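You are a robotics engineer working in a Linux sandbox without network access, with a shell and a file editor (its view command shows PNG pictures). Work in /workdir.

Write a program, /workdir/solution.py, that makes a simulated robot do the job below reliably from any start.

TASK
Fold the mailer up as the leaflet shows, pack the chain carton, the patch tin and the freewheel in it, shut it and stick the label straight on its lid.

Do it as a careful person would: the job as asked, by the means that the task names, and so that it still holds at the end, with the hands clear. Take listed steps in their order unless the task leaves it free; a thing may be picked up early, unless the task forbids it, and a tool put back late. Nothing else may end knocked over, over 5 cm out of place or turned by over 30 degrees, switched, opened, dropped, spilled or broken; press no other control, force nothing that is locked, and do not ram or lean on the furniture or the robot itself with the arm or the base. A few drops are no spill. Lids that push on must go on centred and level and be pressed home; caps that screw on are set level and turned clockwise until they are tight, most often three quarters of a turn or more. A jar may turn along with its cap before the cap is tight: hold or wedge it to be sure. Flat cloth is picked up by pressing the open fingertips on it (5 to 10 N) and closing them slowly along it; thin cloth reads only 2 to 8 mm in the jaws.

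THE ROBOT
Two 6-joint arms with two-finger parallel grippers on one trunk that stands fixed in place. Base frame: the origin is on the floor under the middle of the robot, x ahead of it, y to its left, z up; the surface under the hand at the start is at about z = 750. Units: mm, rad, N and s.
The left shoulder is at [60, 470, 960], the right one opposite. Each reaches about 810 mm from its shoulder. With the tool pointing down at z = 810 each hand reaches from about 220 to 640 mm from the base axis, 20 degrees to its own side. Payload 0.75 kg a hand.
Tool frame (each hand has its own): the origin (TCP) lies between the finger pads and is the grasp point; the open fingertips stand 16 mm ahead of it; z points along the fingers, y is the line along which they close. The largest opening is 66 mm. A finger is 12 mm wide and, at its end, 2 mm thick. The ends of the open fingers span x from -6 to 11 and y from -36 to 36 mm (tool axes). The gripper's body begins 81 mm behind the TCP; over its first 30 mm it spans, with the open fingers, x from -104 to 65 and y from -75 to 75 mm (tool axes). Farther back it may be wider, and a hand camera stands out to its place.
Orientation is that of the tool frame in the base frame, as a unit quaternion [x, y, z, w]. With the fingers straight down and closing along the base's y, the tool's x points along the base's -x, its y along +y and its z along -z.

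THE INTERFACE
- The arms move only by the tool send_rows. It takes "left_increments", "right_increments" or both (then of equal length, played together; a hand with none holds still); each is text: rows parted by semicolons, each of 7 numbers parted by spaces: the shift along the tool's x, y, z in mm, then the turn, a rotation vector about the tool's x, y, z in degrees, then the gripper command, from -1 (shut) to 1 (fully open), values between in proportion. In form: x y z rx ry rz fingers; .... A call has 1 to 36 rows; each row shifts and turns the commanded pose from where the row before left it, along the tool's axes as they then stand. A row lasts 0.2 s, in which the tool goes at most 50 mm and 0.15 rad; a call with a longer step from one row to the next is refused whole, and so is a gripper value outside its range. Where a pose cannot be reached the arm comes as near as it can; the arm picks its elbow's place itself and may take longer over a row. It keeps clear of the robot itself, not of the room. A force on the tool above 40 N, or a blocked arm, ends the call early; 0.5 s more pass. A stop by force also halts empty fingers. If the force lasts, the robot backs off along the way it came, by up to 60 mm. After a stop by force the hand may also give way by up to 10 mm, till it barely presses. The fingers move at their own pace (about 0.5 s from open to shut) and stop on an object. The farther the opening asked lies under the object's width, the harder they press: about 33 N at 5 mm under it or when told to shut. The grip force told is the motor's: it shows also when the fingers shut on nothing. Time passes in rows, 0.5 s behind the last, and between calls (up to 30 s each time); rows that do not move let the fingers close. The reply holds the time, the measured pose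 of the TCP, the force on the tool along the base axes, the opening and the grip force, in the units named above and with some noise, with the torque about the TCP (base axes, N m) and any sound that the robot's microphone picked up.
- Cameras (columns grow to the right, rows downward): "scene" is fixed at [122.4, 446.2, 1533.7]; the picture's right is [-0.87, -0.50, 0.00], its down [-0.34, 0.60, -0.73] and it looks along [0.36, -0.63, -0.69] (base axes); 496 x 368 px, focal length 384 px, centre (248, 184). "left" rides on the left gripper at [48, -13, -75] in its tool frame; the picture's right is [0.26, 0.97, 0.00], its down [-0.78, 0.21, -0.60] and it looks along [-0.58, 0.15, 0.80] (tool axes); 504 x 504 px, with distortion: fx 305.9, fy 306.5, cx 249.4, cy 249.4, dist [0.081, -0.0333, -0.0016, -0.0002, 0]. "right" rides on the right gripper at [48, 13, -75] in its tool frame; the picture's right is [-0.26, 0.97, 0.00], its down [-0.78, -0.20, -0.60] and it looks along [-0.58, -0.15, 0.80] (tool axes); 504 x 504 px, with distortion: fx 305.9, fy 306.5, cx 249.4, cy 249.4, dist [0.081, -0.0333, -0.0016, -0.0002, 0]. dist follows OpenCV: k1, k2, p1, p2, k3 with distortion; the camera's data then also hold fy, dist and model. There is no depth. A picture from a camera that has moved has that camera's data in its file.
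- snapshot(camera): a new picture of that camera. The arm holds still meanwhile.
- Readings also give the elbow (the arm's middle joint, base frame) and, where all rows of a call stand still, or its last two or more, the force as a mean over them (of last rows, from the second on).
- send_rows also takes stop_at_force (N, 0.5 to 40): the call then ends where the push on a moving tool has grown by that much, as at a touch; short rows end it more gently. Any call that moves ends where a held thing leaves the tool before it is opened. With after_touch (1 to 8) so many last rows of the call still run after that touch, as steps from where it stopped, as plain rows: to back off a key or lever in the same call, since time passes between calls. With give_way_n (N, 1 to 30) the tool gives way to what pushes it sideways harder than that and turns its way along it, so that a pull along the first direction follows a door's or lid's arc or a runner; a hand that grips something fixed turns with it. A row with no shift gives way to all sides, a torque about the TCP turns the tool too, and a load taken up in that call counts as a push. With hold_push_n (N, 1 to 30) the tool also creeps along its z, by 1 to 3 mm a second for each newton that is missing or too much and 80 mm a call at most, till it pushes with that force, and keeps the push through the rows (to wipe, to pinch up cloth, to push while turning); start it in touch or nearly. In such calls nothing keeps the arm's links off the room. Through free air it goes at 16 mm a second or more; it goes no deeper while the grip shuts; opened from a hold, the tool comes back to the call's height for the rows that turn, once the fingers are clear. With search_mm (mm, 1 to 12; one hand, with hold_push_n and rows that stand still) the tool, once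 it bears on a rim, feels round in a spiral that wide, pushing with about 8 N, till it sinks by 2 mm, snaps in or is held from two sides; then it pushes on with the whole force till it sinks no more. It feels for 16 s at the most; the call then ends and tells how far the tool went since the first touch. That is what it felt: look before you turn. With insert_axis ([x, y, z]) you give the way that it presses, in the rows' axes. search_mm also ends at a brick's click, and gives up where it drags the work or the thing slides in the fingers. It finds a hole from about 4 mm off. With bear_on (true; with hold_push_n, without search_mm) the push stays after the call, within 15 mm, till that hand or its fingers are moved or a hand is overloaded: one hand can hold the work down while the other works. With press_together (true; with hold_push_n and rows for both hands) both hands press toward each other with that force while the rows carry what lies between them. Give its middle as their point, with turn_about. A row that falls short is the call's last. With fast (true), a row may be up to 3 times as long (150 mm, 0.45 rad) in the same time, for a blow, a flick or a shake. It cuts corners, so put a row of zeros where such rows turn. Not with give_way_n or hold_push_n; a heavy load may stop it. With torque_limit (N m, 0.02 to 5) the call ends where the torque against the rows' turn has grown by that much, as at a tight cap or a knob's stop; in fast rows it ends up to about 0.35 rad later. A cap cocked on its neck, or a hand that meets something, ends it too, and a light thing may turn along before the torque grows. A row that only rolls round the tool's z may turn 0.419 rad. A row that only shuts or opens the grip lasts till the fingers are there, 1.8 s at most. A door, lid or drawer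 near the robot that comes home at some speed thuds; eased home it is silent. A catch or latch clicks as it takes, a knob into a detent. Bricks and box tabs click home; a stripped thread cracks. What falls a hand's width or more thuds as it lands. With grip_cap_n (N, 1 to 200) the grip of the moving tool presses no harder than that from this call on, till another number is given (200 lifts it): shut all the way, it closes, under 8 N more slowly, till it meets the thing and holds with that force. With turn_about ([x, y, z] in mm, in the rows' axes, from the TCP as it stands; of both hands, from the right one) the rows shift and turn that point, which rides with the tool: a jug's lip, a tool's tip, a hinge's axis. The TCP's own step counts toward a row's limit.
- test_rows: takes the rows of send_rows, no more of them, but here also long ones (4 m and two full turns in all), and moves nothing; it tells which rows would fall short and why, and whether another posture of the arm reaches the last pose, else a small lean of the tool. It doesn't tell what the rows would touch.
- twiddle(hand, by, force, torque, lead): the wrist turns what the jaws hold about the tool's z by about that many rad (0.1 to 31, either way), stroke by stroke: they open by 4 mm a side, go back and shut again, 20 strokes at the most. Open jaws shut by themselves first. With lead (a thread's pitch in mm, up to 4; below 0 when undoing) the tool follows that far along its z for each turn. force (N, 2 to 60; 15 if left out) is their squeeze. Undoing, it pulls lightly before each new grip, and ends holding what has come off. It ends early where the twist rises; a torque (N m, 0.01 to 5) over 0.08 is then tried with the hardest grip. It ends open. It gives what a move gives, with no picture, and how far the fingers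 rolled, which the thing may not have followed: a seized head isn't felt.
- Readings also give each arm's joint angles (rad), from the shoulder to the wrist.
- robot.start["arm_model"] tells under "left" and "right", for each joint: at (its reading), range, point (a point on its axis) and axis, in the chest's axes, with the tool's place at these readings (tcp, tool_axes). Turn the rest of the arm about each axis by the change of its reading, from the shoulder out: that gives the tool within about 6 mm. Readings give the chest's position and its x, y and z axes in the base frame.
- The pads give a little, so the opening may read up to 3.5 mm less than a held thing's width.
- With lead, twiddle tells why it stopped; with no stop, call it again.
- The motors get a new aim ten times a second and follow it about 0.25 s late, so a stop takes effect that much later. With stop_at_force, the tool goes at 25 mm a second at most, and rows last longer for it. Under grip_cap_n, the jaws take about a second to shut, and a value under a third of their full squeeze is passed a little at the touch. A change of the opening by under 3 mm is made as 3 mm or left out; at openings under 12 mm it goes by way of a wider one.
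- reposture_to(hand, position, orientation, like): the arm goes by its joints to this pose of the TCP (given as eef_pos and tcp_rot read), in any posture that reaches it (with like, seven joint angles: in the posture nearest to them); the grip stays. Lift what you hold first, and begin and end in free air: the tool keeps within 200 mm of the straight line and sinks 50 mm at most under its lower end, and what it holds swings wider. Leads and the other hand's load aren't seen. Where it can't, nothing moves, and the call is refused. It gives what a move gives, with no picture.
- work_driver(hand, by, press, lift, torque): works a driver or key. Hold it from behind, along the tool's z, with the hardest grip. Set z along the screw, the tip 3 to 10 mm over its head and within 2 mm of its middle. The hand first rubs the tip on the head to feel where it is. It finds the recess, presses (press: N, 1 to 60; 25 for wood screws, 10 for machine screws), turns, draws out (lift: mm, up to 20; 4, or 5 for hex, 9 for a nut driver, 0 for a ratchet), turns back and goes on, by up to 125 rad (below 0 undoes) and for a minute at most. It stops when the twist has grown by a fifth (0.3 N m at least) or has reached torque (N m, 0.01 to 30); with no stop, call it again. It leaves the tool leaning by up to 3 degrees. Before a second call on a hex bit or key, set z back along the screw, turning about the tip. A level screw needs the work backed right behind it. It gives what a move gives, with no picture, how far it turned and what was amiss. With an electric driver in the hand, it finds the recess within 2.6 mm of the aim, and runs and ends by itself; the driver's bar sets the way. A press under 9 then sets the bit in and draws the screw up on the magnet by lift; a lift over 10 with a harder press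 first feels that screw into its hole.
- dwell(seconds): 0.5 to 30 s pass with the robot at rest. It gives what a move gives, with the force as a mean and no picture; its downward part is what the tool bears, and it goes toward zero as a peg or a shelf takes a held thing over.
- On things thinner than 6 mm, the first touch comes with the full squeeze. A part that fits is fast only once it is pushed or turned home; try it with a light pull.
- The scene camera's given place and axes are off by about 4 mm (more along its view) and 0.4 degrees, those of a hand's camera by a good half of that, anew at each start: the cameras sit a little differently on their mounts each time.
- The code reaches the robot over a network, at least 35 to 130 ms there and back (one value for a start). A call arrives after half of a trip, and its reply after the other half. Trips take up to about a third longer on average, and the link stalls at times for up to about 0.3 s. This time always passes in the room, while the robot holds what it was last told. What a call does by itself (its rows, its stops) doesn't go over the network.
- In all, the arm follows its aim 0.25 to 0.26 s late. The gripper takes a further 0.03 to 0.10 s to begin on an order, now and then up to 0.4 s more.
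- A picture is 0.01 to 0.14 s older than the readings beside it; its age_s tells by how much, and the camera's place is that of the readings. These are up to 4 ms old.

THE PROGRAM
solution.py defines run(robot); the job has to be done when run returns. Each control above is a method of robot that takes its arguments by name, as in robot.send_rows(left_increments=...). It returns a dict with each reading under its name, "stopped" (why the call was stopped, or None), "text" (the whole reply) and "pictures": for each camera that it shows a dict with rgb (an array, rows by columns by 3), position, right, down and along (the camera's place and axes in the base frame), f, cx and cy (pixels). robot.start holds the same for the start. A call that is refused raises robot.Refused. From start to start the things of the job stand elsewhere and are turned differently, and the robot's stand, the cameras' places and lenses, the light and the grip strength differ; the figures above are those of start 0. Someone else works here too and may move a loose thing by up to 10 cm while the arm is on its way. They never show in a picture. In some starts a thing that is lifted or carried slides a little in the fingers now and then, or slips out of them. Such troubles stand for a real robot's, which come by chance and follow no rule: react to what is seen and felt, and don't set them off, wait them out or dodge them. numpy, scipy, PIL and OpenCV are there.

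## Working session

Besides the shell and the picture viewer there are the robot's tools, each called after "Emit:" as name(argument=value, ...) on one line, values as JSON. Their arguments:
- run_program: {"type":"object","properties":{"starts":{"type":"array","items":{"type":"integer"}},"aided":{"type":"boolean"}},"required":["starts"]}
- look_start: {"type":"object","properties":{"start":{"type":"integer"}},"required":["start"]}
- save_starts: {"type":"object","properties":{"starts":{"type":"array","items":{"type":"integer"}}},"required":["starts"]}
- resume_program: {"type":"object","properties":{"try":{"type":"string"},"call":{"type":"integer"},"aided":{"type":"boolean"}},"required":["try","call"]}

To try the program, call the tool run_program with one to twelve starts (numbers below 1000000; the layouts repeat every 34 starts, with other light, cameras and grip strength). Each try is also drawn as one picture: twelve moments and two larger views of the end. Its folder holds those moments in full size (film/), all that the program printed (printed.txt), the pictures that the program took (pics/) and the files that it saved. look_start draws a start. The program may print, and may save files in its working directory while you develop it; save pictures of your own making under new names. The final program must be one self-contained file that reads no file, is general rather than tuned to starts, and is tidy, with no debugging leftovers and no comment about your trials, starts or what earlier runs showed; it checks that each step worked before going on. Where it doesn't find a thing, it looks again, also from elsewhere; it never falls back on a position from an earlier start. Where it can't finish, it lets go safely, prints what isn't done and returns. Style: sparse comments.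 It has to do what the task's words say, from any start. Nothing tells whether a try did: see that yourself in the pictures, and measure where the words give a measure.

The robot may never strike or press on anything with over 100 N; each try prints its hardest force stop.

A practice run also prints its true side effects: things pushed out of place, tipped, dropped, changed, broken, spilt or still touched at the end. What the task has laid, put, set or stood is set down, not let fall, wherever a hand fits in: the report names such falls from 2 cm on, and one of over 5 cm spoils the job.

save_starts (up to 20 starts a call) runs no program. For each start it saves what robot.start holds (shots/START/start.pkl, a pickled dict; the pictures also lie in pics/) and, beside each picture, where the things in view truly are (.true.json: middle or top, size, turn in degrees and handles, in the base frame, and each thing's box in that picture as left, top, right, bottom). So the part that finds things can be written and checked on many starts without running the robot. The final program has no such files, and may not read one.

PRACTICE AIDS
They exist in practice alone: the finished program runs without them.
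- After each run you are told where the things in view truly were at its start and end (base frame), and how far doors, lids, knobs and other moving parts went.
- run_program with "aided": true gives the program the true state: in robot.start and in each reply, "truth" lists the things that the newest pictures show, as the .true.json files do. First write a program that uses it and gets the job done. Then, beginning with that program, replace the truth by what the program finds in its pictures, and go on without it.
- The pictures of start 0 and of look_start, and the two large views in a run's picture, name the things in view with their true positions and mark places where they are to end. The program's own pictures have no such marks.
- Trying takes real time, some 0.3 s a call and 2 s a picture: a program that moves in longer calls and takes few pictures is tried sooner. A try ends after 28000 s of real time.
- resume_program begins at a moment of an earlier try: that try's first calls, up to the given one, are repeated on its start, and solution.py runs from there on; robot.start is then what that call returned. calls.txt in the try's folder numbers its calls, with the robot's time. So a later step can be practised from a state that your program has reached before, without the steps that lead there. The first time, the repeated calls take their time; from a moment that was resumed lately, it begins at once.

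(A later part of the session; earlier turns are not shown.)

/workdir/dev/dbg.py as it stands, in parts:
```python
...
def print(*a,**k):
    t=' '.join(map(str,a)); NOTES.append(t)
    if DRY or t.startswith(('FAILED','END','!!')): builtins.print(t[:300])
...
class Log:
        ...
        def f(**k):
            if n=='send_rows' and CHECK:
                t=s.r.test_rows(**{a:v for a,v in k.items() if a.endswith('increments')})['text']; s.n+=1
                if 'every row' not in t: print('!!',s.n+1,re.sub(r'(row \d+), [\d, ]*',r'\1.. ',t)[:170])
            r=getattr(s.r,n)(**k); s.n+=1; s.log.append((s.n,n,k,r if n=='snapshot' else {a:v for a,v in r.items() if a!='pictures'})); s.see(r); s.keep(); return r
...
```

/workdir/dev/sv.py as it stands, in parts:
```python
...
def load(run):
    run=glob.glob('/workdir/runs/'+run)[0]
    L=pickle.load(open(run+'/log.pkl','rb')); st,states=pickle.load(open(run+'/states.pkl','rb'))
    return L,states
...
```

```bash
cd /workdir; for s in 26 0 19; do echo == $s; cut -c1-200 runs/087_start$s/notes.txt ; done; ls runs/087_start7/pics | head -30
```

```text
== 26
cal [7.2 2.9 0.2] [1.  0.8 1.  1.1 0.7 1.4]
26 survey {'patch': (559, 267, 48), 'freew': (278, 199, 0), 'chain': (479, 106, 91)}
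26 room 658 396 l [-382.2  190.8  322.3] e[ 0.3 -1.7  0.2] F[5 8 2] w66 [243 -110 751 y-75 t0]  
30 gripped l [-284.5   89.2    3.1] e[-2.   0.2 -0.9] F[5 1 9] w18 [243 -110 751 y-75 t0]  
38 survey {'patch': (559, 266, 50), 'freew': (288, 200, 0), 'chain': (479, 107, 92)}
42 gripped l [-282.6   98.6    4.4] e[-1.3 -1.1  0.4] F[ 0 -1  8] w18 [243 -110 751 y-75 t0]  
50 survey {'patch': (559, 266, 48), 'freew': (296, 201, 0), 'chain': (479, 107, 91)}
54 gripped l [-280.5  108.1    3.6] e[-0.6  0.4 -0.4] F[ 2  0 11] w18 [243 -110 751 y-75 t0]  
62 survey {'patch': (559, 266, 48), 'freew': (305, 200, 0), 'chain': (479, 107, 91)}
66 gripped l [-277.9  117.4    7.9] e[-1.   1.2  3.9] F[ 1  1 12] w10 [243 -110 751 y-75 t0]  
69 down l [-311.6  294.    10.1] e[1.7 1.2 6.1] F[-1 -3 13] w9 [243 -110 751 y-75 t0]  
74 gripped l [-146.1  275.3    3.4] e[-0.7 -0.4 -0.6] F[-1  2  8] w52 [243 -110 751 y-75 t0]  
77 down l [-359.1  206.7    3.3] e[-1.5  0.3 -0.7] F[1 3 5] w52 [243 -110 751 y-75 t0]  
85 survey {'patch': (559, 266, 48), 'freew': (470, 281, 0), 'chain': (356, 293, 0)}
94 drawn l [-381.    74.5  255. ] e[-0.8  0.5 -1.1] F[3 7 0] w66 [345 -41 752 y-85 t0]  
102 drawn l [-374.4   46.2  258.8] e[ 1.9 -0.   2.6] F[ 0  1 -3] w66 [355 -34 752 y-88 t0]  
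110 drawn l [-374.9   35.2  252.1] e[-0.4 -1.4 -4.1] F[ 1  1 -4] w66 [353 -31 752 y-90 t0]  
cal [3.8 2.9 0.5] [1.8 1.5 1.9 1.4 1.4 0.7 1.8 1.8 1.9 2.5 0.6 1.4]
137 gauged l [-375.3   37.6  262.9] e[0. 0. 0.] F[ 0  2 -2] w66 [353 -31 752 y-90 t0]  
142 closed r [121.5  91.4   3.3] e[ 6.7 -0.1  0.1] F[ 15 -10   5] w47 [353 -31 752 y-89 t0]  
143 pried r [114.5  92.5  29.7] e[5.1 1.  2.5] F[11 -4 -1] w47 [353 -31 752 y-89 t0] RBE30 
146 closed r [119.7  90.7   3.5] e[ 5.  -0.8  0.3] F[ 15 -10   5] w48 [354 -31 752 y-89 t0] RBE9 
147 pried r [108.4  89.6  34.4] e[-2.  -1.9  3. ] F[-6  8 -5] w30 [354 -31 752 y-89 t0] RBE52 
148 stood r [91.3 85.3 38.9] e[1.3 2.8 1.6] F[ 6 -7 -1] w3 [353 -30 752 y-90 t0] RBE89 
153 pressed r [39.7 85.6  9.7] e[ 3.5  1.6 -0.8] F[ 4 -2  7] w36 [352 -30 751 y-90 t0] RBE172 
158 == t399 [352 -31 751 y-90 t0] RBE102 
163 closed l [-119.9   92.1    2.8] e[-5.1  0.6 -0.3] F[-20 -12   8] w49 [353 -30 752 y-90 t0] RBE102 
164 pried l [-103.1   88.6   31.8] e[ 6.4 -2.9  4.7] F[ 3  4 -4] w45 [354 -30 752 y-90 t0] LBE7 RBE102 
167 closed l [-118.8   90.9    2.8] e[-4.  -0.6 -0.3] F[-16 -10   8] w48 [354 -30 752 y-90 t0] LBE7 RBE102 
168 pried l [-106.4   89.8   34.8] e[ 4.1 -1.7  3.4] F[ 5  8 -3] w32 [355 -30 752 y-90 t0] LBE51 RBE102 
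169 stood l [-89.5  85.8  36.4] e[ 0.5  3.3 -0.9] F[-8 -5 -1] w3 [354 -30 752 y-90 t0] LBE88 RBE102 
174 pressed l [-37.2  84.7   9.2] e[-1.   0.7 -1.3] F[-9 -5  7] w36 [354 -31 751 y-90 t0] LBE172 RBE102 
179 == t460 [353 -31 752 y-90 t0] RBE102 
184 closed l [-118.8  -75.9    3.6] e[-4.   0.6  0.5] F[-17  -6  10] w50 [354 -31 751 y-90 t0] RBE102 
185 pried l [-113.5  -75.7   25.9] e[-4.1  0.8 -1.3] F[-10  -1  -2] w50 [354 -31 752 y-90 t0] LFE26 RBE102 
188 closed l [-119.7  -75.7    2.8] e[-4.9  0.8 -0.3] F[-15  -5   7] w46 [354 -31 752 y-90 t0] LFE6 RBE102 
189 pried l [-110.1  -76.4   32.8] e[0.3 0.1 1.4] F[ 5  3 -4] w31 [354 -31 752 y-90 t0] LFE47 RBE102 
190 stood l [-93.  -79.4  33.5] e[-3.   1.4 -4.1] F[-7 -1 -2] w4 [353 -29 751 y-89 t0] LFE84 RBE102 
194 raise l [-92.3 -17.2  30.2] e[-2.3 -1.7  7.9] F[ 2  1 11] w2 [359 -30 751 y-93 t0] FW67 LBE102 LFE88 RBE102 
203 == t527 [355 -27 751 y-90 t0] FW50 LBE102 RBE102 
206 over l [ 14.2 -21.2  30.1] e[ 5.2 -2.7  8.6] F[-4 -7  9] w0 [355 -27 751 y-90 t0] FW145 LBE102 LFE-26 RBE102 RFE-24 
210 == t562 [355 -27 751 y-90 t0] FW86 LBE102 RBE102 RFE-10 
216 ear over l [-52.3 -42.6  36.7] e[1.4 3.5 2.3] F[ 7  6 -3] w3 [355 -26 751 y-90 t0] FW85 LFE156 RBE102 RFE-10 
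221 == t604 [355 -25 752 y-90 t0] LBE102 LFE93 RBE102 RFE-10 
227 ear over r [ 61.1 -41.6  35. ] e[7.5 4.5 0.5] F[ 0  5 -5] w4 [356 -27 752 y-89 t0] FW84 LBE102 LFE93 RFE152 
231 == t647 [356 -27 751 y-89 t0] FW87 LBE102 LFE93 RBE102 
234 closed r [198.4   0.7   3.9] e[2.7 0.7 0.6] F[15 -9  9] w53 [356 -27 751 y-89 t0] LBE102 LFE93 RFE90 
235 pried r [195.5   0.7  23.6] e[ 2.6  0.7 -3.7] F[10 -3 -7] w53 [356 -27 751 y-89 t0] LBE102 LFE93 RFE90 RIW9 RWT9 
237 side r [193.2   0.8  36.7] e[ 3.9  0.8 -2.7] F[-1  7 -3] w53 [356 -27 751 y-89 t0] LBE102 LFE93 RFE90 RIW9 ROW5 RWT10 
238 side r [187.1   0.9  51.2] e[ 4.7  0.9 -3.4] F[ 1  6 -4] w53 [356 -27 751 y-89 t0] LBE102 LFE93 RFE90 RIW15 ROW6 RWT16 
239 side r [172.9   1.5  72. ] e[ 0.5  1.5 -0.4] F[ 1 -1 -5] w52 [356 -27 751 y-89 t0] LBE102 LFE93 RFE90 RIW-2 RWT3 
240 side r [150.9   1.4  92.1] e[-1.2  1.4 -2.3] F[ 2  0 -6] w52 [356 -27 751 y-89 t0] LBE102 LFE93 RFE90 RIW-2 RWT3 
241 side r [123.1  -0.8 106.5] e[-1.3 -0.4 -1.8] F[ 1  1 -5] w52 [356 -27 751 y-89 t0] FW87 LBE102 LFE93 RFE90 RWT3 
242 side r [ 92.9  -0.  107.1] e[-1.3  0.6 -1.1] F[ 8 -6  0] w52 [356 -27 751 y-89 t0] FW87 LBE102 LFE93 RBE102 RFE90 
243 side r [ 54.5   1.6 102.8] e[-0.2  1.8  0.4] F[ 9 -5  0] w52 [356 -27 751 y-89 t0] FW87 LBE102 LFE93 RBE102 RFE90 
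249 == t688 [357 -29 752 y-89 t0] LFE93 RBE102 RFE90 RWT3 
253 pinched l [-96.3  92.9  29.9] e[ 2.  -1.3 -4.5] F[13 13 -3] w2 [356 -29 752 y-89 t0] FW87 LBE76 RBE102 RFE90 RWT3 
254 turned l [-98.3  57.4  47.7] e[-0.  -0.6 -3.7] F[ 8  6 -5] w2 [354 -28 751 y-88 t0] BW46 FW87 LBE75 LFE93 RBE102 RFE90 
256 free l [-99.   71.9  50.6] e[-0.7  3.5  0.5] F[-4 -3  2] w44 [354 -28 751 y-88 t0] BW17 FW87 LBE82 LFE93 RBE102 RFE90 
257 pinched l [-98.5  81.9  49.1] e[-0.1  2.4  5.5] F[-1 -2 -5] w2 [355 -29 753 y-88 t1] BW17 FW87 LBE75 RBE102 RFE90 RWT3 
258 turned l [-98.4  43.6  53.6] e[0.  2.4 6.6] F[6 4 2] w2 [355 -29 751 y-88 t0] BW60 FW87 LBE75 LFE93 RBE102 RFE90 
260 free l [-99.2  54.   49.7] e[-0.8  3.   0.5] F[-8 -5  2] w44 [354 -29 751 y-88 t0] BW26 FW87 LBE82 LFE93 RBE102 RFE90 RWT3 
261 pinched l [-90.7  70.7  47.9] e[0.5 2.5 2. ] F[-13 -12   0] w2 [354 -29 751 y-88 t0] BW24 FW87 LBE88 LFE93 RBE102 RFE90 RWT3 
262 turned l [-89.7  32.9  46.7] e[1.6 1.  6.4] F[ 1 -1  6] w2 [354 -29 751 y-88 t0] BW68 FW87 LBE89 LFE93 RBE102 RFE90 
263 stop l [-89.8  19.1  34.3] e[ 1.5 -1.7  3.8] F[ 0 -2 22] w2 [354 -29 751 y-88 t0] BW87 FW87 LBE89 LFE93 RBE102 RFE90 
264 eased l [-90.7  21.1  36.8] e[-0.9 -1.  -0.6] F[-5 -2  0] w2 [354 -29 751 y-88 t0] BW83 FW87 LBE87 LFE92 RBE102 RFE90 
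268 == t752 [355 -30 753 y-88 t1] BW82 FW87 LBE88 LFE92 
270 upright r [131.8  -1.3  85. ] e[ 0.2  0.2 -0.2] F[ 7 -5  1] w56 [355 -30 754 y-89 t2] LBE89 LFE92 RBE102 RFE90 RWT3 
272 curl r [104.2  -4.6  64.6] e[-2.6 -3.2 -3.6] F[ 7 -6  2] w56 [359 -29 752 y-87 t1] LBE87 LFE92 RBE102 RFE90 RWT3 
274 curl r [105.   -2.9  52.1] e[ 1.2 -1.5 -5. ] F[1 0 2] w56 [359 -29 752 y-87 t0] LBE87 LFE91 RBE102 RFE90 RWT3 
276 curl r [88.6 -0.6 36.6] e[-1.2  1.2 -0.6] F[ 5 -3  2] w53 [359 -29 753 y-87 t1] FW87 LBE87 LFE91 RBE102 RFE90 RWT3 
278 squeezed r [87.5 -3.4 16.4] e[ 0.5  0.6 -2.6] F[-8  5 -5] w14 [359 -29 753 y-87 t1] FW87 LBE87 LFE91 RBE102 RFE90 RWT3 
   tab u227.3 z5.5
279 low r [89.7 -0.6 13.7] e[ 1.7  3.4 -0.3] F[-2  0  8] w2 [360 -28 751 y-86 t0] FW87 LBE87 LFE91 RBE102 RFE89 RWT3 
   tab u227.3 z5.5
280 low r [90.3 -0.9  8.7] e[ 2.3  3.1 -1.3] F[ 0 -1  6] w2 [360 -28 751 y-86 t0] FW87 LBE87 LFE91 RBE102 RFE88 RWT3 
   tab u227.3 z5.5
281 push r [92.  -2.3  4.5] e[ 4.   1.7 -5.5] F[-3  6 24] w2 [358 -29 751 y-87 t0] FW92 LBE87 LFE91 RBE102 RFE87 RWT3 
   tab u227.3 z4.5
283 push r [95.5 -9.4 50.9] e[  7.5  -5.4 -17.1] F[-3  4 16] w0 [354 -26 751 y-90 t0] LBE89 LFE91 RBE102 RFE80 RWT4 
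   tab u227.3 z4.2
285 low r [88.1 -2.2 12. ] e[ 0.1  1.8 -2. ] F[-2  2  3] w2 [354 -26 752 y-89 t1] BW86 LBE90 LFE91 RBE99 RFE88 RWT4 
   tab u227.3 z4.2
286 low r [88.7 -2.8  8.5] e[ 0.7  1.3 -1.5] F[ 3 -1  4] w2 [354 -26 752 y-89 t0] BW86 LBE89 LFE91 RBE101 RFE87 RWT4 
   tab u227.3 z4.2
287 push r [90.7 -2.8  4.3] e[ 2.7  1.2 -5.7] F[-7  8 24] w2 [354 -26 751 y-90 t0] LBE89 LFE91 RBE101 RFE86 RWT4 
   tab u227.3 z4.3
289 push r [100.6 -15.6  38.6] e[ 12.6 -11.6 -29.4] F[1 0 3] w0 [353 -26 752 y-90 t0] BW86 LBE90 LFE91 RBE102 RFE87 RWT4 
   tab u227.3 z4.7
291 low r [90.3 -3.  11.1] e[ 2.3  1.  -2.9] F[-3  2  3] w2 [354 -26 753 y-90 t1] LBE90 LFE91 RBE101 RFE86 RWT4 
   tab u227.3 z4.8
292 low r [89.7 -2.6  8.8] e[ 1.7  1.4 -1.2] F[1 1 4] w2 [354 -26 752 y-90 t0] LBE90 LFE91 RBE101 RFE87 RWT4 
   tab u227.3 z4.8
293 push r [91.6 -4.3  4.4] e[ 3.6 -0.3 -5.6] F[-9  8 27] w2 [352 -27 751 y-90 t0] LBE89 LFE91 RBE101 RFE85 RWT4 
   tab u227.3 z4.5
295 push r [101.9 -15.5  38.9] e[ 13.8 -11.4 -29.1] F[0 1 2] w0 [352 -26 753 y-90 t1] LBE90 LFE91 RBE102 RFE86 RWT4 
   tab u227.3 z5.4
FAILED 296 the tabs do not click ['fold_sides', 'click_tabs']
END 296 859.1 [352 -26 753 y-90 t1] BW86 LBE90 LFE91 RBE102 RFE87
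== 0
cal [-0.5  4.4  0.3] [1.1 0.4 0.8 0.7 1.  0.7]
26 survey {'patch': (534, 93, 37), 'freew': (518, -20, 0), 'chain': (339, 153, 97)}
26 room 718 297 l [-575.2  -95.2  316.1] e[-2.5  1.5  2.3] F[ 2 11  3] w66 [432 -256 751 y-90 t0]  
30 gripped l [-411.6  -89.5    2.2] e[-2.2  0.9 -1.8] F[ 0 -1  6] w52 [432 -256 751 y-90 t0]  
33 down l [-511.9  167.     2. ] e[-1.1  0.3 -2. ] F[-3 -4  4] w52 [432 -256 751 y-90 t0]  
38 gripped l [-342.5  104.2    1.5] e[ 0.9 -0.1 -0.5] F[-14 -16   5] w39 [432 -256 751 y-90 t0]  
41 down l [-519.2   53.4    1.2] e[ 0.2 -1.4 -0.8] F[-1 -1  5] w39 [432 -256 751 y-90 t0]  
45 slid l [-425.1   81.2    7.5] e[-1.  -5.  -9.5] F[ 7 10 -5] w0 [432 -256 751 y-90 t0]  
53 survey {'patch': (483, 268, 0), 'freew': (583, -43, 0), 'chain': (591, 271, -1)}
56 slid l [-428.1  129.4   14.3] e[ 3.8 -3.4 -2.7] F[ 7 10 -1] w0 [432 -256 751 y-90 t0]  
64 survey {'patch': (484, 268, 1), 'freew': (557, 166, 0), 'chain': (592, 261, -2)}
73 drawn l [-437.5   19.3  256.4] e[-1.2 -0.5  1. ] F[ 1  2 -3] w66 [386 -83 752 y-88 t0]  
81 drawn l [-391.9   25.9  256.8] e[ 1.9 -1.7  1.4] F[ 1  2 -3] w66 [370 -41 751 y-89 t0]  
89 drawn l [-384.9   27.4  257.2] e[-0.3 -0.5  1.8] F[ 1  1 -4] w66 [366 -31 752 y-90 t0]  
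cal [-1.   4.6  0.5] [3.  1.2 1.8 1.4 1.7 2.1 0.9 2.2 2.7 1.8 1.2 0.8]
116 gauged l [-383.    30.3  261.9] e[0. 0. 0.] F[1 3 0] w66 [366 -31 752 y-90 t0]  
121 closed r [121.8  93.4   4.2] e[7.  1.9 1. ] F[ 18 -13   6] w49 [367 -31 752 y-90 t0]  
122 pried r [101.8  93.4  36.4] e[-7.7  1.9  9.3] F[ 1  0 -3] w35 [368 -31 752 y-89 t0] RBE8 
125 closed r [120.2  92.2   4. ] e[5.4 0.7 0.8] F[13 -8  5] w48 [368 -31 752 y-89 t0] RBE8 
126 pried r [104.5  92.9  37.5] e[-6.   1.4  6. ] F[-2  3 -4] w30 [369 -32 752 y-89 t0] RBE57 
127 stood r [90.1 87.7 39.8] e[0.1 5.2 2.5] F[ 7 -5  0] w3 [368 -31 752 y-89 t0] RBE90 
132 pressed r [38.6 88.9 10.4] e[ 2.4  4.9 -0.1] F[ 6 -4  7] w36 [369 -29 751 y-89 t0] RBE172 
137 == t349 [368 -29 751 y-89 t0] RBE102 
142 closed l [-118.6   92.2    3.8] e[-3.8  0.7  0.7] F[-20 -14  10] w49 [368 -29 752 y-89 t0] RBE102 
143 pried l [-114.3   93.9   25. ] e[-4.8  2.4 -2.2] F[-11  -4  -3] w49 [369 -29 752 y-90 t0] LBE24 RBE102 
146 closed l [-117.4   92.4    3.8] e[-2.6  1.   0.6] F[-18 -14   9] w49 [369 -29 752 y-90 t0] LBE6 RBE102 
147 pried l [-107.6   90.6   32.6] e[ 2.8 -0.9  1.1] F[ 7 11 -4] w36 [369 -29 752 y-90 t0] LBE45 RBE102 
148 stood l [-90.3  84.3  36.8] e[-0.3  1.8 -0.5] F[-10  -8  -1] w2 [369 -29 752 y-90 t0] LBE87 RBE102 
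153 pressed l [-38.8  86.2  10.1] e[-2.6  2.2 -0.4] F[-2  1  7] w36 [369 -29 751 y-89 t0] LBE172 RBE102 
158 == t408 [369 -29 751 y-89 t0] LBE102 RBE102 
163 closed l [-120.7  -76.5    3.8] e[-5.9  0.1  0.6] F[-22  -8  14] w53 [370 -27 752 y-89 t0] RBE102 
164 pried l [-123.4  -77.5   18. ] e[-14.   -1.   -9.1] F[-20  -3  -1] w42 [370 -28 752 y-90 t0] LFE17 RBE102 
167 closed l [-120.3  -76.3    3.8] e[-5.5  0.2  0.6] F[-20  -8  14] w52 [370 -28 752 y-90 t0] LFE2 RBE102 
168 pried l [-112.2  -75.8   30. ] e[-1.8  0.7 -1.4] F[ 0  1 -3] w42 [370 -28 752 y-90 t0] LFE40 RBE102 
169 stood l [-92.2 -81.2  35.9] e[-2.2 -0.4 -1.7] F[-6  0  1] w3 [370 -28 752 y-89 t0] LFE90 RBE102 
173 raise l [-91.6 -16.5  27.9] e[-1.6 -1.   5.6] F[ 4  5 10] w2 [372 -27 751 y-89 t0] FW81 LBE102 LFE91 RBE102 
182 == t474 [374 -25 751 y-90 t0] FW50 LBE102 RBE102 
185 over l [ 13.2 -24.   24.3] e[ 4.2 -5.5  2.8] F[-5 -9 11] w0 [377 -26 751 y-90 t0] FW150 LBE102 LFE-44 RBE102 RFE-41 
189 == t509 [377 -26 751 y-90 t0] FW90 LBE102 RBE102 RFE-21 
195 ear over l [-54.3 -40.9  35.8] e[-0.6  5.1  1.3] F[ 6  6 -4] w3 [378 -25 752 y-90 t0] FW85 LFE155 RBE102 RFE-21 
200 == t551 [379 -24 752 y-90 t0] LBE102 LFE92 RBE102 RFE-21 
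206 ear over r [ 58.7 -41.7  36. ] e[5.1 4.4 1.6] F[ 1  4 -2] w3 [380 -26 751 y-90 t0] FW85 LBE102 LFE92 RFE153 
210 == t593 [380 -26 751 y-90 t0] FW89 LBE102 LFE92 RBE102 
213 closed r [199.4   0.2   4.5] e[3.8 0.2 1.2] F[15 -8 10] w51 [380 -26 751 y-90 t0] FW89 LBE102 LFE92 RFE91 
214 pried r [196.1  -0.6  25.4] e[ 3.1 -0.6 -1.9] F[10 -2 -4] w50 [380 -25 751 y-90 t0] FW89 LBE102 LFE92 RFE91 RIW10 RWT10 
216 side r [194.2   0.1  36.6] e[ 4.8  0.1 -2.5] F[ 1  6 -4] w50 [380 -25 751 y-90 t0] FW89 LBE102 LFE92 RFE91 RIW11 ROW4 RWT11 
217 side r [186.9  -0.4  52.2] e[ 4.4 -0.4 -2. ] F[ 0  5 -4] w50 [380 -25 751 y-90 t0] FW89 LBE102 LFE92 RFE91 RIW14 ROW7 RWT17 
218 side r [174.6   0.3  71.1] e[ 2.1  0.3 -0.9] F[ 3 -1 -4] w49 [380 -25 751 y-90 t0] FW89 LBE102 LFE92 RFE91 RIW13 ROW19 RWT17 
219 side r [154.7   0.6  92.4] e[ 2.2  0.6 -1.6] F[ 4  0 -6] w49 [380 -25 751 y-90 t0] FW89 LBE102 LFE92 RFE91 RIW11 ROW34 RWT16 
220 side r [126.3  -0.6 107. ] e[ 1.2 -0.2 -0.8] F[ 2  0 -5] w49 [380 -25 751 y-90 t0] FW89 LBE102 LFE92 RFE91 RIW8 ROW52 RWT13 
221 side r [ 95.8  -0.8 108. ] e[ 0.6 -0.3  0.1] F[ 9 -7  0] w49 [380 -25 751 y-90 t0] FW89 LBE102 LFE92 RFE91 RIW6 ROW70 RWT11 
222 side r [ 59.6  -0.2 103. ] e[ 3.3 -0.1  0.7] F[12 -6 -1] w49 [380 -25 751 y-90 t0] FW89 LBE102 LFE92 RFE91 RIW6 ROW90 RWT11 
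228 == t632 [380 -26 751 y-90 t0] LBE102 LFE92 RBE102 RFE91 ROW48 RWT5 
232 pinched l [-97.5  95.6  34.1] e[ 0.8  1.4 -0.4] F[14 18  0] w2 [381 -26 751 y-90 t0] FW89 LBE76 RBE102 RFE91 ROW48 RWT5 
233 turned l [-99.1  58.   51.4] e[-0.8  0.  -0.1] F[11  9 -3] w2 [380 -25 751 y-89 t0] FW89 LBE75 LFE92 RBE102 RFE91 ROW48 RWT5 
235 free l [-99.3  68.4  48.1] e[-1.   0.  -1.9] F[-5 -6  1] w44 [379 -25 751 y-89 t0] BW17 FW89 LBE82 LFE92 RBE102 RFE91 ROW48 RWT5 
236 pinched l [-99.6  80.2  48.8] e[-1.1  0.7  5.2] F[-4 -7 -1] w2 [379 -26 752 y-89 t0] BW18 FW89 LBE76 RBE102 RFE91 ROW48 RWT5 
237 turned l [-98.8  42.5  53.4] e[-0.4  1.3  6.5] F[6 4 3] w2 [379 -26 751 y-89 t0] BW60 FW89 LBE76 LFE92 RBE102 RFE91 ROW48 
239 free l [-99.6  51.2  49. ] e[-1.2  0.2 -0.2] F[-7 -7  1] w44 [379 -26 751 y-89 t0] BW25 FW89 LBE82 LFE92 RBE102 RFE91 ROW48 RWT5 
240 pinched l [-92.2  68.3  45.4] e[-1.   0.1 -0.4] F[-14 -15  -1] w2 [379 -26 751 y-89 t0] BW24 FW89 LBE87 LFE92 RBE102 RFE91 ROW48 RWT5 
241 turned l [-91.8  31.7  41.6] e[-0.6 -0.2  1.3] F[9 5 0] w2 [379 -26 751 y-89 t0] BW71 FW89 LBE87 LFE92 RBE102 RFE91 ROW48 RWT5 
242 stop l [-91.8  21.9  32.1] e[-0.6  1.1  1.7] F[ 5  5 20] w2 [379 -26 751 y-89 t0] BW85 FW89 LBE87 LFE92 RBE102 RFE91 ROW48 
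243 eased l [-92.5  23.9  34.8] e[-0.7 -0.8 -0.2] F[ 1  0 -1] w2 [379 -26 751 y-89 t0] BW81 FW89 LBE86 LFE92 RBE102 RFE91 ROW48 
247 == t695 [381 -25 752 y-88 t0] BW80 FW89 LBE87 LFE92 
249 upright r [133.9  -0.6  85.6] e[2.3 0.9 0.5] F[ 5 -4  2] w56 [382 -25 752 y-88 t1] LBE87 LFE92 RBE102 RFE91 RIW4 ROW86 RWT8 
251 curl r [104.7  -3.9  70.1] e[-2.1 -2.5  1.9] F[ 7 -6  6] w56 [380 -23 751 y-88 t0] LBE88 LFE92 RBE102 RFE96 RIW10 ROW91 RWT55 
253 curl r [103.   -3.7  60.5] e[-0.8 -2.3  3.5] F[ 0 -2 11] w56 [381 -23 751 y-88 t0] LBE87 LFE91 RBE102 RFE91 RIW9 ROW90 RWT89 
255 curl r [89.  -0.5 40.5] e[-0.8  1.2  3.3] F[ 2 -2  4] w53 [381 -23 751 y-88 t0] LBE88 LFE91 RBE89 RFE89 RIW41 ROW88 RWT96 
257 squeezed r [87.5 -2.5 22.5] e[0. 0. 0.] F[ 3 -3  1] w15 [381 -24 751 y-88 t0] LBE87 LFE91 RBE90 RFE90 RIW102 ROW89 RWT72 stopped in row 9 (right hand): the held thing left the tool; the comma
   tab u79.8 z2.6
258 low r [87.6 -2.3 17.5] e[-0.4  1.7  3.5] F[11 -8  6] w8 [382 -22 751 y-88 t0] LBE88 LFE91 RBE90 RFE90 RIW111 ROW90 RWT69 
   tab u87.1 z2.5
259 low r [86.3 -1.6 14.5] e[-1.8  2.4  4.5] F[ 6 -4  9] w8 [383 -20 751 y-88 t0] LBE88 LFE91 RBE90 RFE90 RIW111 ROW90 RWT69 
   tab u87.0 z2.4
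260 push r [86.5 -1.7 14.1] e[-1.5  2.4  4.1] F[-2  4 27] w8 [383 -20 751 y-88 t0] LBE88 LFE91 RBE90 RFE90 RIW108 ROW90 RWT72 
   tab u86.9 z2.1
262 push r [87.  -4.4 67.6] e[-1.  -0.4 -0.4] F[-10   9  30] w0 [382 -21 752 y-88 t0] LBE88 LFE91 RBE90 RFE90 RIW89 ROW90 RWT91 heard: click, click
   tab u86.9 z-0.1
270 == t763 [382 -23 751 y-88 t0] BW86 FW89 LFE91 RBE90 RFE90 RIW89 ROW90 RWT92 
273 closed l [-199.2    0.5    3.8] e[-3.6  0.5  0.6] F[-14  -7   7] w48 [383 -23 751 y-88 t0] FW89 LFE91 RBE90 RFE90 RIW89 ROW90 RWT92 
274 pried l [-195.9    2.2   28. ] e[-3.   2.2  0.7] F[-5  2 -4] w48 [383 -24 751 y-88 t0] FW89 LBE86 LFE91 LIW8 LOW3 LWT8 RBE90 RFE90 RIW89 ROW90 RWT92 
276 side l [-194.1    1.3   38.2] e[-4.7  1.3 -0.7] F[ 4  7 -5] w48 [383 -24 751 y-88 t0] FW89 LBE86 LFE91 LIW8 LOW7 LWT8 RBE90 RFE90 RIW89 ROW90 RWT92 
277 side l [-185.3   -0.4   53.6] e[-2.8 -0.4 -0.4] F[ 7  7 -3] w47 [383 -24 751 y-88 t0] FW89 LBE86 LFE91 RBE90 RFE90 RIW89 ROW90 RWT92 
278 side l [-174.8   -0.3   70.2] e[-2.1 -0.3 -1.5] F[ 0  0 -5] w47 [384 -24 751 y-88 t0] FW89 LFE91 RBE90 RFE90 RIW89 ROW90 RWT92 
279 side l [-155.2   -1.9   92.2] e[-2.4 -1.9 -1.4] F[-1  0 -6] w47 [384 -24 751 y-88 t0] FW89 LBE86 LFE91 RBE90 RFE90 RIW89 ROW90 RWT92 
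280 side l [-127.5   -1.1  106.7] e[-1.9 -0.7 -0.8] F[-1  0 -4] w47 [384 -24 751 y-88 t0] FW89 LBE86 LFE91 RBE90 RFE90 RIW89 ROW90 RWT92 
281 side l [-97.8  -0.2 108. ] e[-1.8  0.3  0.3] F[-9 -6  0] w47 [384 -24 751 y-88 t0] FW89 LBE86 LFE91 RBE90 RFE90 RIW89 ROW90 RWT92 
282 side l [-60.8   1.9 101.6] e[-3.3  2.1 -0.6] F[-11  -7   0] w47 [384 -24 751 y-88 t0] FW89 LBE86 LFE91 RBE90 RFE90 RIW89 ROW90 RWT92 
286 upright l [-131.8   -2.5   85.1] e[-0.2 -1.  -0. ] F[-7 -5  1] w56 [384 -24 751 y-88 t0] FW90 LBE86 LFE91 RBE90 RFE90 RIW89 ROW90 RWT92 
287 curl l [-105.1   -4.6   51. ] e[-1.4 -3.2 -6. ] F[-1 -1  4] w56 [384 -24 751 y-88 t0] FW90 LBE86 LFE91 RBE90 RFE90 RIW89 ROW90 RWT92 
289 curl l [-89.4  -2.2  37.9] e[ 0.5 -0.5  0.7] F[-5 -3  1] w53 [384 -23 751 y-88 t0] FW90 LBE86 LFE91 RBE90 RFE90 RIW89 ROW90 RWT92 
291 squeezed l [-87.   -3.   17.6] e[ 0.   1.  -1.4] F[ 9  4 -4] w14 [384 -23 751 y-88 t0] FW90 LBE86 LFE91 RBE90 RFE90 RIW89 ROW90 RWT92 
   tab u227.4 z1.8
292 low l [-87.6  -2.7  15.7] e[0.4 1.3 1.7] F[-1 -1  9] w2 [384 -23 751 y-88 t0] FW90 LBE86 LFE92 RBE90 RFE90 RIW89 ROW90 RWT92 
   tab u227.4 z1.8
293 low l [-88.   -2.6  11.4] e[-0.   1.4  1.4] F[1 1 8] w2 [384 -23 751 y-88 t0] FW91 LBE86 LFE91 RBE90 RFE90 RIW89 ROW90 RWT92 
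   tab u227.4 z1.8
294 push l [-90.2  -2.3  10.3] e[-2.2  1.7  0.3] F[ 7  5 33] w2 [384 -23 751 y-88 t0] FW91 LBE86 LFE89 RBE90 RFE90 RIW89 ROW90 RWT92 
   tab u227.4 z1.8
296 push l [-104.1  -14.2   36.3] e[-16.1 -10.2 -31.7] F[0 2 4] w0 [384 -23 751 y-88 t0] FW91 LBE86 LFE95 RBE90 RFE90 RIW89 ROW90 RWT92 
   tab u227.4 z1.8
298 low l [-89.   -2.2  15.1] e[-1.   1.8  1.1] F[1 1 9] w2 [384 -23 751 y-88 t0] FW91 LBE86 LFE90 RBE90 RFE90 RIW89 ROW90 RWT92 
   tab u227.4 z1.8
299 low l [-90.   -3.1  10.9] e[-1.9  0.9  0.9] F[0 0 5] w2 [384 -23 751 y-88 t0] FW91 LBE86 LFE89 RBE90 RFE90 RIW89 ROW90 RWT92 
   tab u227.4 z1.8
300 push l [-90.4  -2.9  10.4] e[-2.4  1.1  0.4] F[10  7 34] w2 [384 -23 751 y-88 t0] FW91 LBE86 LFE89 RBE90 RFE90 RIW89 ROW90 RWT92 
   tab u227.4 z1.8
302 push l [-104.3  -14.9   36.4] e[-16.3 -10.9 -31.6] F[0 1 3] w0 [384 -23 751 y-88 t0] FW91 LBE86 LFE96 RBE90 RFE90 RIW89 ROW90 RWT92 
   tab u227.4 z1.8
304 low l [-90.   -2.6  15.6] e[-2.   1.4  1.6] F[4 2 7] w2 [384 -23 751 y-88 t0] FW91 LBE86 LFE89 RBE90 RFE90 RIW89 ROW90 RWT92 
   tab u227.4 z1.8
305 low l [-90.2  -3.2  12.9] e[-2.2  0.8  2.9] F[-4 -2  5] w2 [384 -23 751 y-88 t0] FW91 LBE86 LFE89 RBE90 RFE90 RIW89 ROW90 RWT92 
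   tab u227.4 z1.8
306 push l [-90.3  -2.9  12.1] e[-2.3  1.1  2.1] F[10  7 34] w2 [384 -23 751 y-88 t0] FW91 LBE86 LFE89 RBE90 RFE90 RIW89 ROW90 RWT92 
   tab u227.4 z1.8
308 push l [-104.8  -16.2   35.9] e[-16.8 -12.2 -32.1] F[-1  1  3] w0 [384 -23 751 y-88 t0] FW91 LBE86 LFE96 RBE90 RFE90 RIW89 ROW90 RWT92 
   tab u227.4 z1.8
FAILED 309 the tabs do not click ['fold_sides', 'click_tabs']
END 309 892.5 [384 -23 751 y-88 t0] FW91 LBE86 LFE92 RBE90 RFE90 RIW89 ROW90 RWT92
== 19
cal [ 3.7  3.3 -0.4] [1.7 1.5 1.2 0.5 0.8 0.6 0.8]
26 survey {'patch': (432, 212, 80), 'freew': (350, 292, 0), 'chain': (562, 208, 68)}
26 room 718 393 l [-442.4  -82.9  315.4] e[ 0.2 -1.9 -0.2] F[2 9 2] w66 [372 -137 751 y-95 t0]  
30 gripped l [-352.6   23.6    2.6] e[-1.5 -1.1  0.6] F[ 0 -1  6] w39 [372 -137 751 y-95 t0]  
33 down l [-443.8   82.1    2.4] e[-0.4 -1.2  0.4] F[ 0 -4 12] w39 [372 -137 751 y-95 t0]  
41 survey {'patch': (500, 299, 180), 'freew': (350, 291, 0), 'chain': (563, 209, 68)}
50 drawn l [-390.8   24.8  256.8] e[0.4 0.2 1. ] F[ 1  1 -4] w66 [366 -44 751 y-90 t0]  
58 drawn l [-375.8   29.7  257.7] e[0.8 1.5 2. ] F[ 0  1 -3] w66 [364 -30 752 y-90 t0]  
cal [4.1 3.9 0.4] [2.2 1.2 0.9 1.4 0.9 0.9 4.5 3.8 1.9 2.2 1.3 2.6]
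85 gauged l [-376.6   28.3  261.9] e[0. 0. 0.] F[1 2 0] w66 [364 -30 752 y-90 t0]  
90 closed r [119.5  94.7   5.2] e[4.7 3.2 2. ] F[ 18 -12   8] w50 [364 -30 752 y-90 t0]  
91 pried r [113.3  97.   30.3] e[3.8 5.5 3.1] F[11 -3 -2] w46 [366 -29 752 y-89 t0] RBE29 
94 closed r [117.2  93.8   5.3] e[2.4 2.3 2.1] F[ 13 -10   7] w49 [366 -29 752 y-89 t0] RBE8 
95 pried r [104.9  90.7  35.3] e[-5.5 -0.8  3.9] F[-3  6 -4] w9 [366 -29 752 y-89 t0] RBE64 
96 stood r [90.9 89.5 40.5] e[0.9 7.  3.2] F[ 9 -7  0] w3 [366 -29 752 y-89 t0] RBE86 
101 pressed r [34.8 90.  11.3] e[-1.4  6.   0.8] F[1 0 8] w36 [366 -29 751 y-89 t0] RBE172 
106 == t264 [367 -30 751 y-89 t0] RBE102 
111 closed l [-119.7   92.5    3.8] e[-4.9  1.   0.6] F[-17  -8  12] w50 [367 -29 752 y-89 t0] RBE102 
112 pried l [-114.5   93.7   24.8] e[-5.1  2.2 -2.4] F[-12  -6  -3] w52 [368 -29 752 y-89 t0] LBE24 RBE102 
115 closed l [-118.3   91.6    3.9] e[-3.5  0.1  0.8] F[-19 -13  10] w52 [368 -29 752 y-89 t0] LBE6 RBE102 
116 pried l [-106.9   90.    31.9] e[ 3.6 -1.5  0.5] F[ 7 10 -4] w40 [368 -29 752 y-89 t0] LBE46 RBE102 
117 stood l [-89.8  84.2  36.7] e[ 0.2  1.7 -0.6] F[-6 -4  1] w2 [368 -28 752 y-89 t0] LBE90 RBE102 
122 pressed l [-37.1  86.6  10.3] e[-0.9  2.6 -0.2] F[-9 -7  9] w37 [368 -29 751 y-89 t0] LBE172 RBE98 
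127 == t324 [367 -29 751 y-89 t0] LBE102 RBE98 
132 closed l [-118.1  -74.8    4.1] e[-3.3  1.7  0.9] F[-17  -6  14] w55 [368 -28 752 y-89 t0] RBE98 
133 pried l [-113.4  -74.9   25.6] e[-4.   1.6 -1.6] F[-13  -3  -2] w56 [368 -28 752 y-89 t0] LFE24 RBE98 
136 closed l [-118.   -73.9    4.2] e[-3.2  2.6  1. ] F[-20  -7  13] w54 [368 -28 752 y-89 t0] LFE6 RBE98 
137 pried l [-107.4  -74.4   33.7] e[3.  2.1 2.3] F[ 5  3 -3] w36 [368 -28 752 y-89 t0] LFE50 RBE98 
138 stood l [-91.2 -77.6  34.1] e[-1.2  3.2 -3.5] F[-6 -1 -1] w2 [368 -28 752 y-89 t0] LFE90 RBE98 
142 raise l [-89.8 -15.7  24.3] e[ 0.2 -0.2  2. ] F[5 3 7] w2 [371 -29 751 y-90 t0] FW79 LBE102 LFE90 RBE98 
151 == t390 [368 -28 751 y-88 t0] FW50 LBE102 RBE98 
154 over l [ 13.5 -20.3  26.7] e[ 4.5 -1.9  5.2] F[-3 -9 10] w0 [371 -29 751 y-87 t0] FW150 LBE102 LFE-41 RBE98 RFE-39 
158 == t426 [371 -29 751 y-87 t0] FW89 LBE102 RBE98 RFE-19 
164 ear over l [-59.6 -39.9  33.7] e[-6.   6.1 -0.8] F[2 5 2] w4 [372 -27 751 y-87 t0] FW84 LFE151 RBE98 RFE-19 
169 == t468 [372 -26 752 y-87 t0] LBE102 LFE90 RBE98 RFE-19 
175 ear over r [ 56.4 -42.7  34.8] e[2.7 3.4 0.3] F[-2  5 -6] w4 [373 -28 752 y-87 t0] FW84 LBE102 LFE90 RFE154 
179 == t510 [373 -28 751 y-87 t0] FW89 LBE102 LFE90 RFE92 
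182 closed r [198.2   1.6   5.6] e[2.5 1.6 2.3] F[ 14 -10  11] w53 [374 -28 751 y-87 t0] FW89 LBE102 LFE90 RFE92 
183 pried r [195.5   1.2  26.9] e[ 2.5  1.2 -0.4] F[ 8  0 -5] w52 [374 -28 751 y-87 t0] FW89 LBE102 LFE90 RFE92 RIW8 ROW2 RWT8 
185 side r [194.    1.7  37.2] e[ 4.7  1.7 -2. ] F[-1  8 -4] w52 [374 -28 751 y-87 t0] FW89 LBE102 LFE90 RFE92 RIW8 ROW6 RWT8 
186 side r [187.6   1.1  53.3] e[ 5.2  1.1 -1.2] F[-1  7 -3] w52 [374 -28 751 y-87 t0] FW89 LBE102 LFE90 RFE92 RIW13 ROW8 RWT13 
187 side r [174.4   2.5  71.6] e[ 2.   2.5 -0.7] F[ 0  0 -6] w51 [374 -28 751 y-87 t0] FW89 LBE102 LFE90 RFE92 RIW-2 RWT3 
188 side r [152.4   0.8  93.8] e[ 0.1  0.8 -0.4] F[ 0  0 -6] w51 [374 -28 751 y-87 t0] FW89 LBE102 LFE90 RFE92 RIW-2 RWT3 
189 side r [125.   -0.  107.4] e[ 0.3  0.4 -0.7] F[-1  3 -5] w51 [374 -28 751 y-87 t0] FW89 LBE102 LFE90 RFE92 RWT3 
190 side r [ 95.   -0.7 108.9] e[ 0.5 -0.1  0.8] F[ 6 -6  1] w51 [374 -28 751 y-87 t0] FW89 LBE102 LFE90 RBE98 RFE92 
191 side r [ 55.    0.5 102.9] e[-0.2  0.7  0.6] F[ 8 -6  0] w51 [374 -28 751 y-87 t0] FW89 LBE102 LFE90 RBE98 RFE92 
197 == t550 [374 -28 752 y-87 t0] LBE102 LFE90 RBE98 RFE92 RWT3 
201 pinched l [-96.7  93.3  31.4] e[ 1.6 -0.9 -3. ] F[14 13  0] w2 [374 -27 751 y-87 t0] FW89 LBE75 RBE98 RFE92 RWT3 
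202 turned l [-99.6  58.6  48.6] e[-1.3  0.6 -2.9] F[10  8 -3] w2 [372 -27 751 y-86 t0] BW43 FW89 LBE75 LFE90 RBE98 RFE92 
204 free l [-99.   69.   47.5] e[-0.7  0.7 -2.6] F[-6 -5  2] w44 [371 -26 751 y-85 t0] BW16 FW89 LBE82 LFE90 RBE98 RFE92 
205 pinched l [-99.1  81.7  45.1] e[-0.7  2.2  1.5] F[2 0 0] w2 [372 -27 752 y-86 t0] BW18 FW89 LBE76 RBE98 RFE92 RWT3 
206 turned l [-98.9  45.5  53.1] e[-0.4  4.2  6.1] F[4 6 1] w2 [372 -27 751 y-86 t0] BW60 FW89 LBE76 LFE90 RBE98 RFE92 
208 free l [-97.2  50.8  46.5] e[ 1.2 -0.2 -2.6] F[-9 -7  2] w44 [372 -27 751 y-86 t0] BW24 FW89 LBE82 LFE90 RBE98 RFE92 RWT3 
209 pinched l [-91.9  70.2  44. ] e[-0.6  2.  -1.8] F[-14 -13   0] w2 [372 -27 751 y-86 t0] BW23 FW89 LBE89 LFE90 RBE98 RFE92 RWT3 
210 turned l [-92.   33.8  43. ] e[-0.7  1.9  2.8] F[6 4 4] w2 [372 -27 751 y-86 t0] BW70 FW89 LBE88 LFE90 RBE97 RFE92 
211 stop l [-91.6  19.6  27.8] e[-0.4 -1.2 -2.7] F[ 2  0 23] w2 [372 -27 751 y-86 t0] BW92 FW89 LBE88 LFE90 RBE97 RFE92 
212 eased l [-91.3  19.9  27.9] e[ 0.4 -2.1 -3. ] F[-8 -7  8] w2 [372 -27 751 y-86 t0] BW91 FW89 LBE89 LFE90 RBE97 RFE92 
216 == t613 [372 -27 751 y-86 t0] BW91 FW89 LBE89 LFE90 
218 upright r [132.6  -0.5  85.4] e[1.  1.  0.2] F[ 5 -6  2] w56 [373 -27 751 y-86 t0] LBE89 LFE90 RBE97 RFE92 RWT3 
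220 curl r [103.3  -5.   64.9] e[-3.5 -3.6 -3.3] F[ 6 -4  3] w56 [373 -27 752 y-86 t0] LBE89 LFE90 RBE97 RFE92 RWT3 
222 curl r [104.7  -4.2  52.2] e[ 0.9 -2.8 -4.9] F[0 1 3] w56 [373 -27 753 y-86 t1] LBE88 LFE89 RBE97 RFE92 RWT3 
224 curl r [89.6  1.1 38.6] e[-0.3  2.9  1.4] F[ 4 -3  1] w56 [373 -27 753 y-86 t1] LBE88 LFE89 RBE97 RFE92 RWT3 
226 squeezed r [89.7 -3.9 16.9] e[ 2.7  0.1 -2.1] F[-9  5 -4] w14 [373 -27 753 y-86 t1] FW89 LBE88 LFE89 RBE97 RFE92 RWT3 
   tab u227.4 z3.7
227 low r [90.  -2.1 15.2] e[2.  1.9 1.2] F[ 0 -1  6] w2 [374 -27 751 y-86 t0] FW89 LBE88 LFE89 RBE97 RFE90 RWT3 
   tab u227.4 z3.7
228 low r [91.3 -3.1  9.4] e[ 3.3  0.9 -0.6] F[ 1 -1  6] w2 [374 -27 751 y-86 t0] FW89 LBE88 LFE89 RBE97 RFE89 RWT3 
   tab u227.4 z3.7
229 push r [92.4 -3.   6.5] e[ 4.4  1.  -3.5] F[-1  4 24] w2 [373 -27 751 y-86 t0] FW92 LBE88 LFE89 RBE97 RFE88 RWT3 
   tab u227.4 z3.7
231 push r [100.4 -12.9  43.8] e[ 12.4  -8.9 -24.2] F[0 4 8] w0 [372 -26 751 y-87 t0] LBE89 LFE89 RBE97 RFE89 RWT3 
   tab u227.4 z3.6
233 low r [89.9 -2.6 13.6] e[ 1.9  1.4 -0.4] F[-2  1  3] w2 [372 -26 752 y-87 t0] BW91 LBE89 LFE89 RBE97 RFE89 RWT3 
   tab u227.4 z3.6
234 low r [90.5 -3.5  8.1] e[ 2.5  0.5 -1.9] F[0 0 3] w2 [372 -26 752 y-87 t0] BW91 LBE89 LFE89 RBE97 RFE89 RWT3 
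   tab u227.4 z3.6
235 push r [91.6 -3.8  5.3] e[ 3.6  0.2 -4.7] F[-7  7 32] w2 [371 -26 751 y-87 t0] BW91 LBE89 LFE89 RBE97 RFE88 RWT3 
   tab u227.4 z3.6
237 push r [100.8 -13.   41.7] e[ 12.8  -8.9 -26.3] F[0 4 8] w0 [371 -25 751 y-87 t0] LBE89 LFE89 RBE97 RFE89 RWT3 
   tab u227.4 z3.7
239 low r [91.1 -2.8 12.6] e[ 3.1  1.2 -1.4] F[-1  0  3] w2 [371 -25 752 y-87 t0] BW91 LBE89 LFE89 RBE88 RFE87 RWT3 
   tab u227.4 z3.7
240 low r [90.7 -2.2 10.9] e[2.7 1.8 0.9] F[0 0 8] w2 [371 -25 751 y-87 t0] BW91 LBE89 LFE89 RBE88 RFE88 RWT3 
   tab u227.4 z3.7
241 push r [92.8 -2.3  7.9] e[ 4.8  1.7 -2.1] F[ 0  4 25] w2 [371 -25 752 y-87 t0] BW92 LBE90 LFE89 RBE86 RFE86 RWT3 
   tab u227.3 z4.4
243 push r [100.1 -14.6  40.2] e[ 12.1 -10.6 -27.8] F[0 1 6] w0 [370 -24 752 y-88 t0] LBE90 LFE89 RBE86 RFE87 RWT3 
   tab u227.4 z3.7
FAILED 244 the tabs do not click ['fold_sides', 'click_tabs']
END 244 717.4 [370 -24 752 y-88 t0] BW92 LBE90 LFE89 RBE86 RFE87
000_left.json
000_left.png
000_right.json
000_right.png
000_scene.json
000_scene.png
003_right.json
003_right.png
006_right.json
006_right.png
009_right.json
009_right.png
011_right.json
011_right.png
015_left.json
015_left.png
018_left.json
018_left.png
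020_left.json
020_left.png
023_left.json
023_left.png
029_left.json
029_left.png
032_left.json
032_left.png
034_left.json
034_left.png
037_left.json
037_left.png
```

```bash
cd /workdir; python - <<'E'
import cv2,numpy as np,glob
fs=['runs/087_start7/pics/029_left.png','runs/087_start31/pics/089_left.png','runs/087_start31/pics/029_left.png']
import os
print([f for f in sorted(os.listdir('runs/087_start31/pics')) if f.endswith('png')][10:30])
ims=[cv2.imread(f) for f in fs if os.path.exists(f)]
im=np.hstack(ims); im=(255*(im/255.)**.75).astype(np.uint8); cv2.imwrite('tmp/m.png',im)
E
```

```text
['023_left.png', '029_left.png', '032_left.png', '034_left.png', '037_left.png', '045_left.png', '048_left.png', '050_left.png', '053_left.png', '061_left.png', '063_left.png', '066_left.png', '069_left.png', '076_left.png', '079_left.png', '081_left.png', '084_left.png', '091_left.png', '094_left.png', '096_left.png']
```

View /workdir/tmp/m.png

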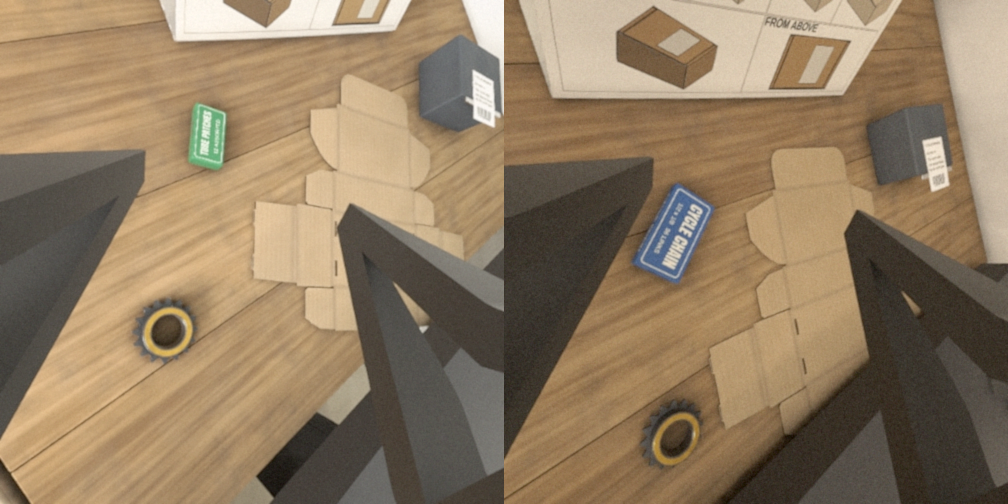

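```bash
cd /workdir; cat > dev/snap.py <<'E'
# snap.py scale run:call ... : snapshots (the first at or after that call) side by side
import sys,glob,pickle,cv2,numpy as np
k=float(sys.argv[1]); ims=[]; C={}
for a in sys.argv[2:]:
    r,c=a.split(':')[:2]; r=glob.glob('/workdir/runs/'+r)[0]
    if r not in C: C[r]=pickle.load(open(r+'/log.pkl','rb'))
    n,_,kw,rep=next(x for x in C[r] if x[0]>=int(c) and x[1]=='snapshot'); im=rep['pictures'][kw['camera']]['rgb'][...,::-1]
    im=np.pad(im,((0,504-im.shape[0]),(0,504-im.shape[1]),(0,0))); im=(255*(im/255.)**.75).astype(np.uint8); ims.append(im); print(n,kw['camera'],end='; ')
c=min(len(ims),3 if len(ims)!=4 else 2)
while len(ims)%c: ims.append(ims[0]*0)
im=np.vstack([np.hstack(ims[i:i+c]) for i in range(0,len(ims),c)])
cv2.imwrite('/workdir/tmp/m.png',cv2.resize(im,None,fx=k,fy=k,interpolation=cv2.INTER_CUBIC if k>1 else cv2.INTER_AREA))
E
python dev/snap.py 1 087_start7:27 087_start31:87
```

```text
28 left; 88 left; 
```

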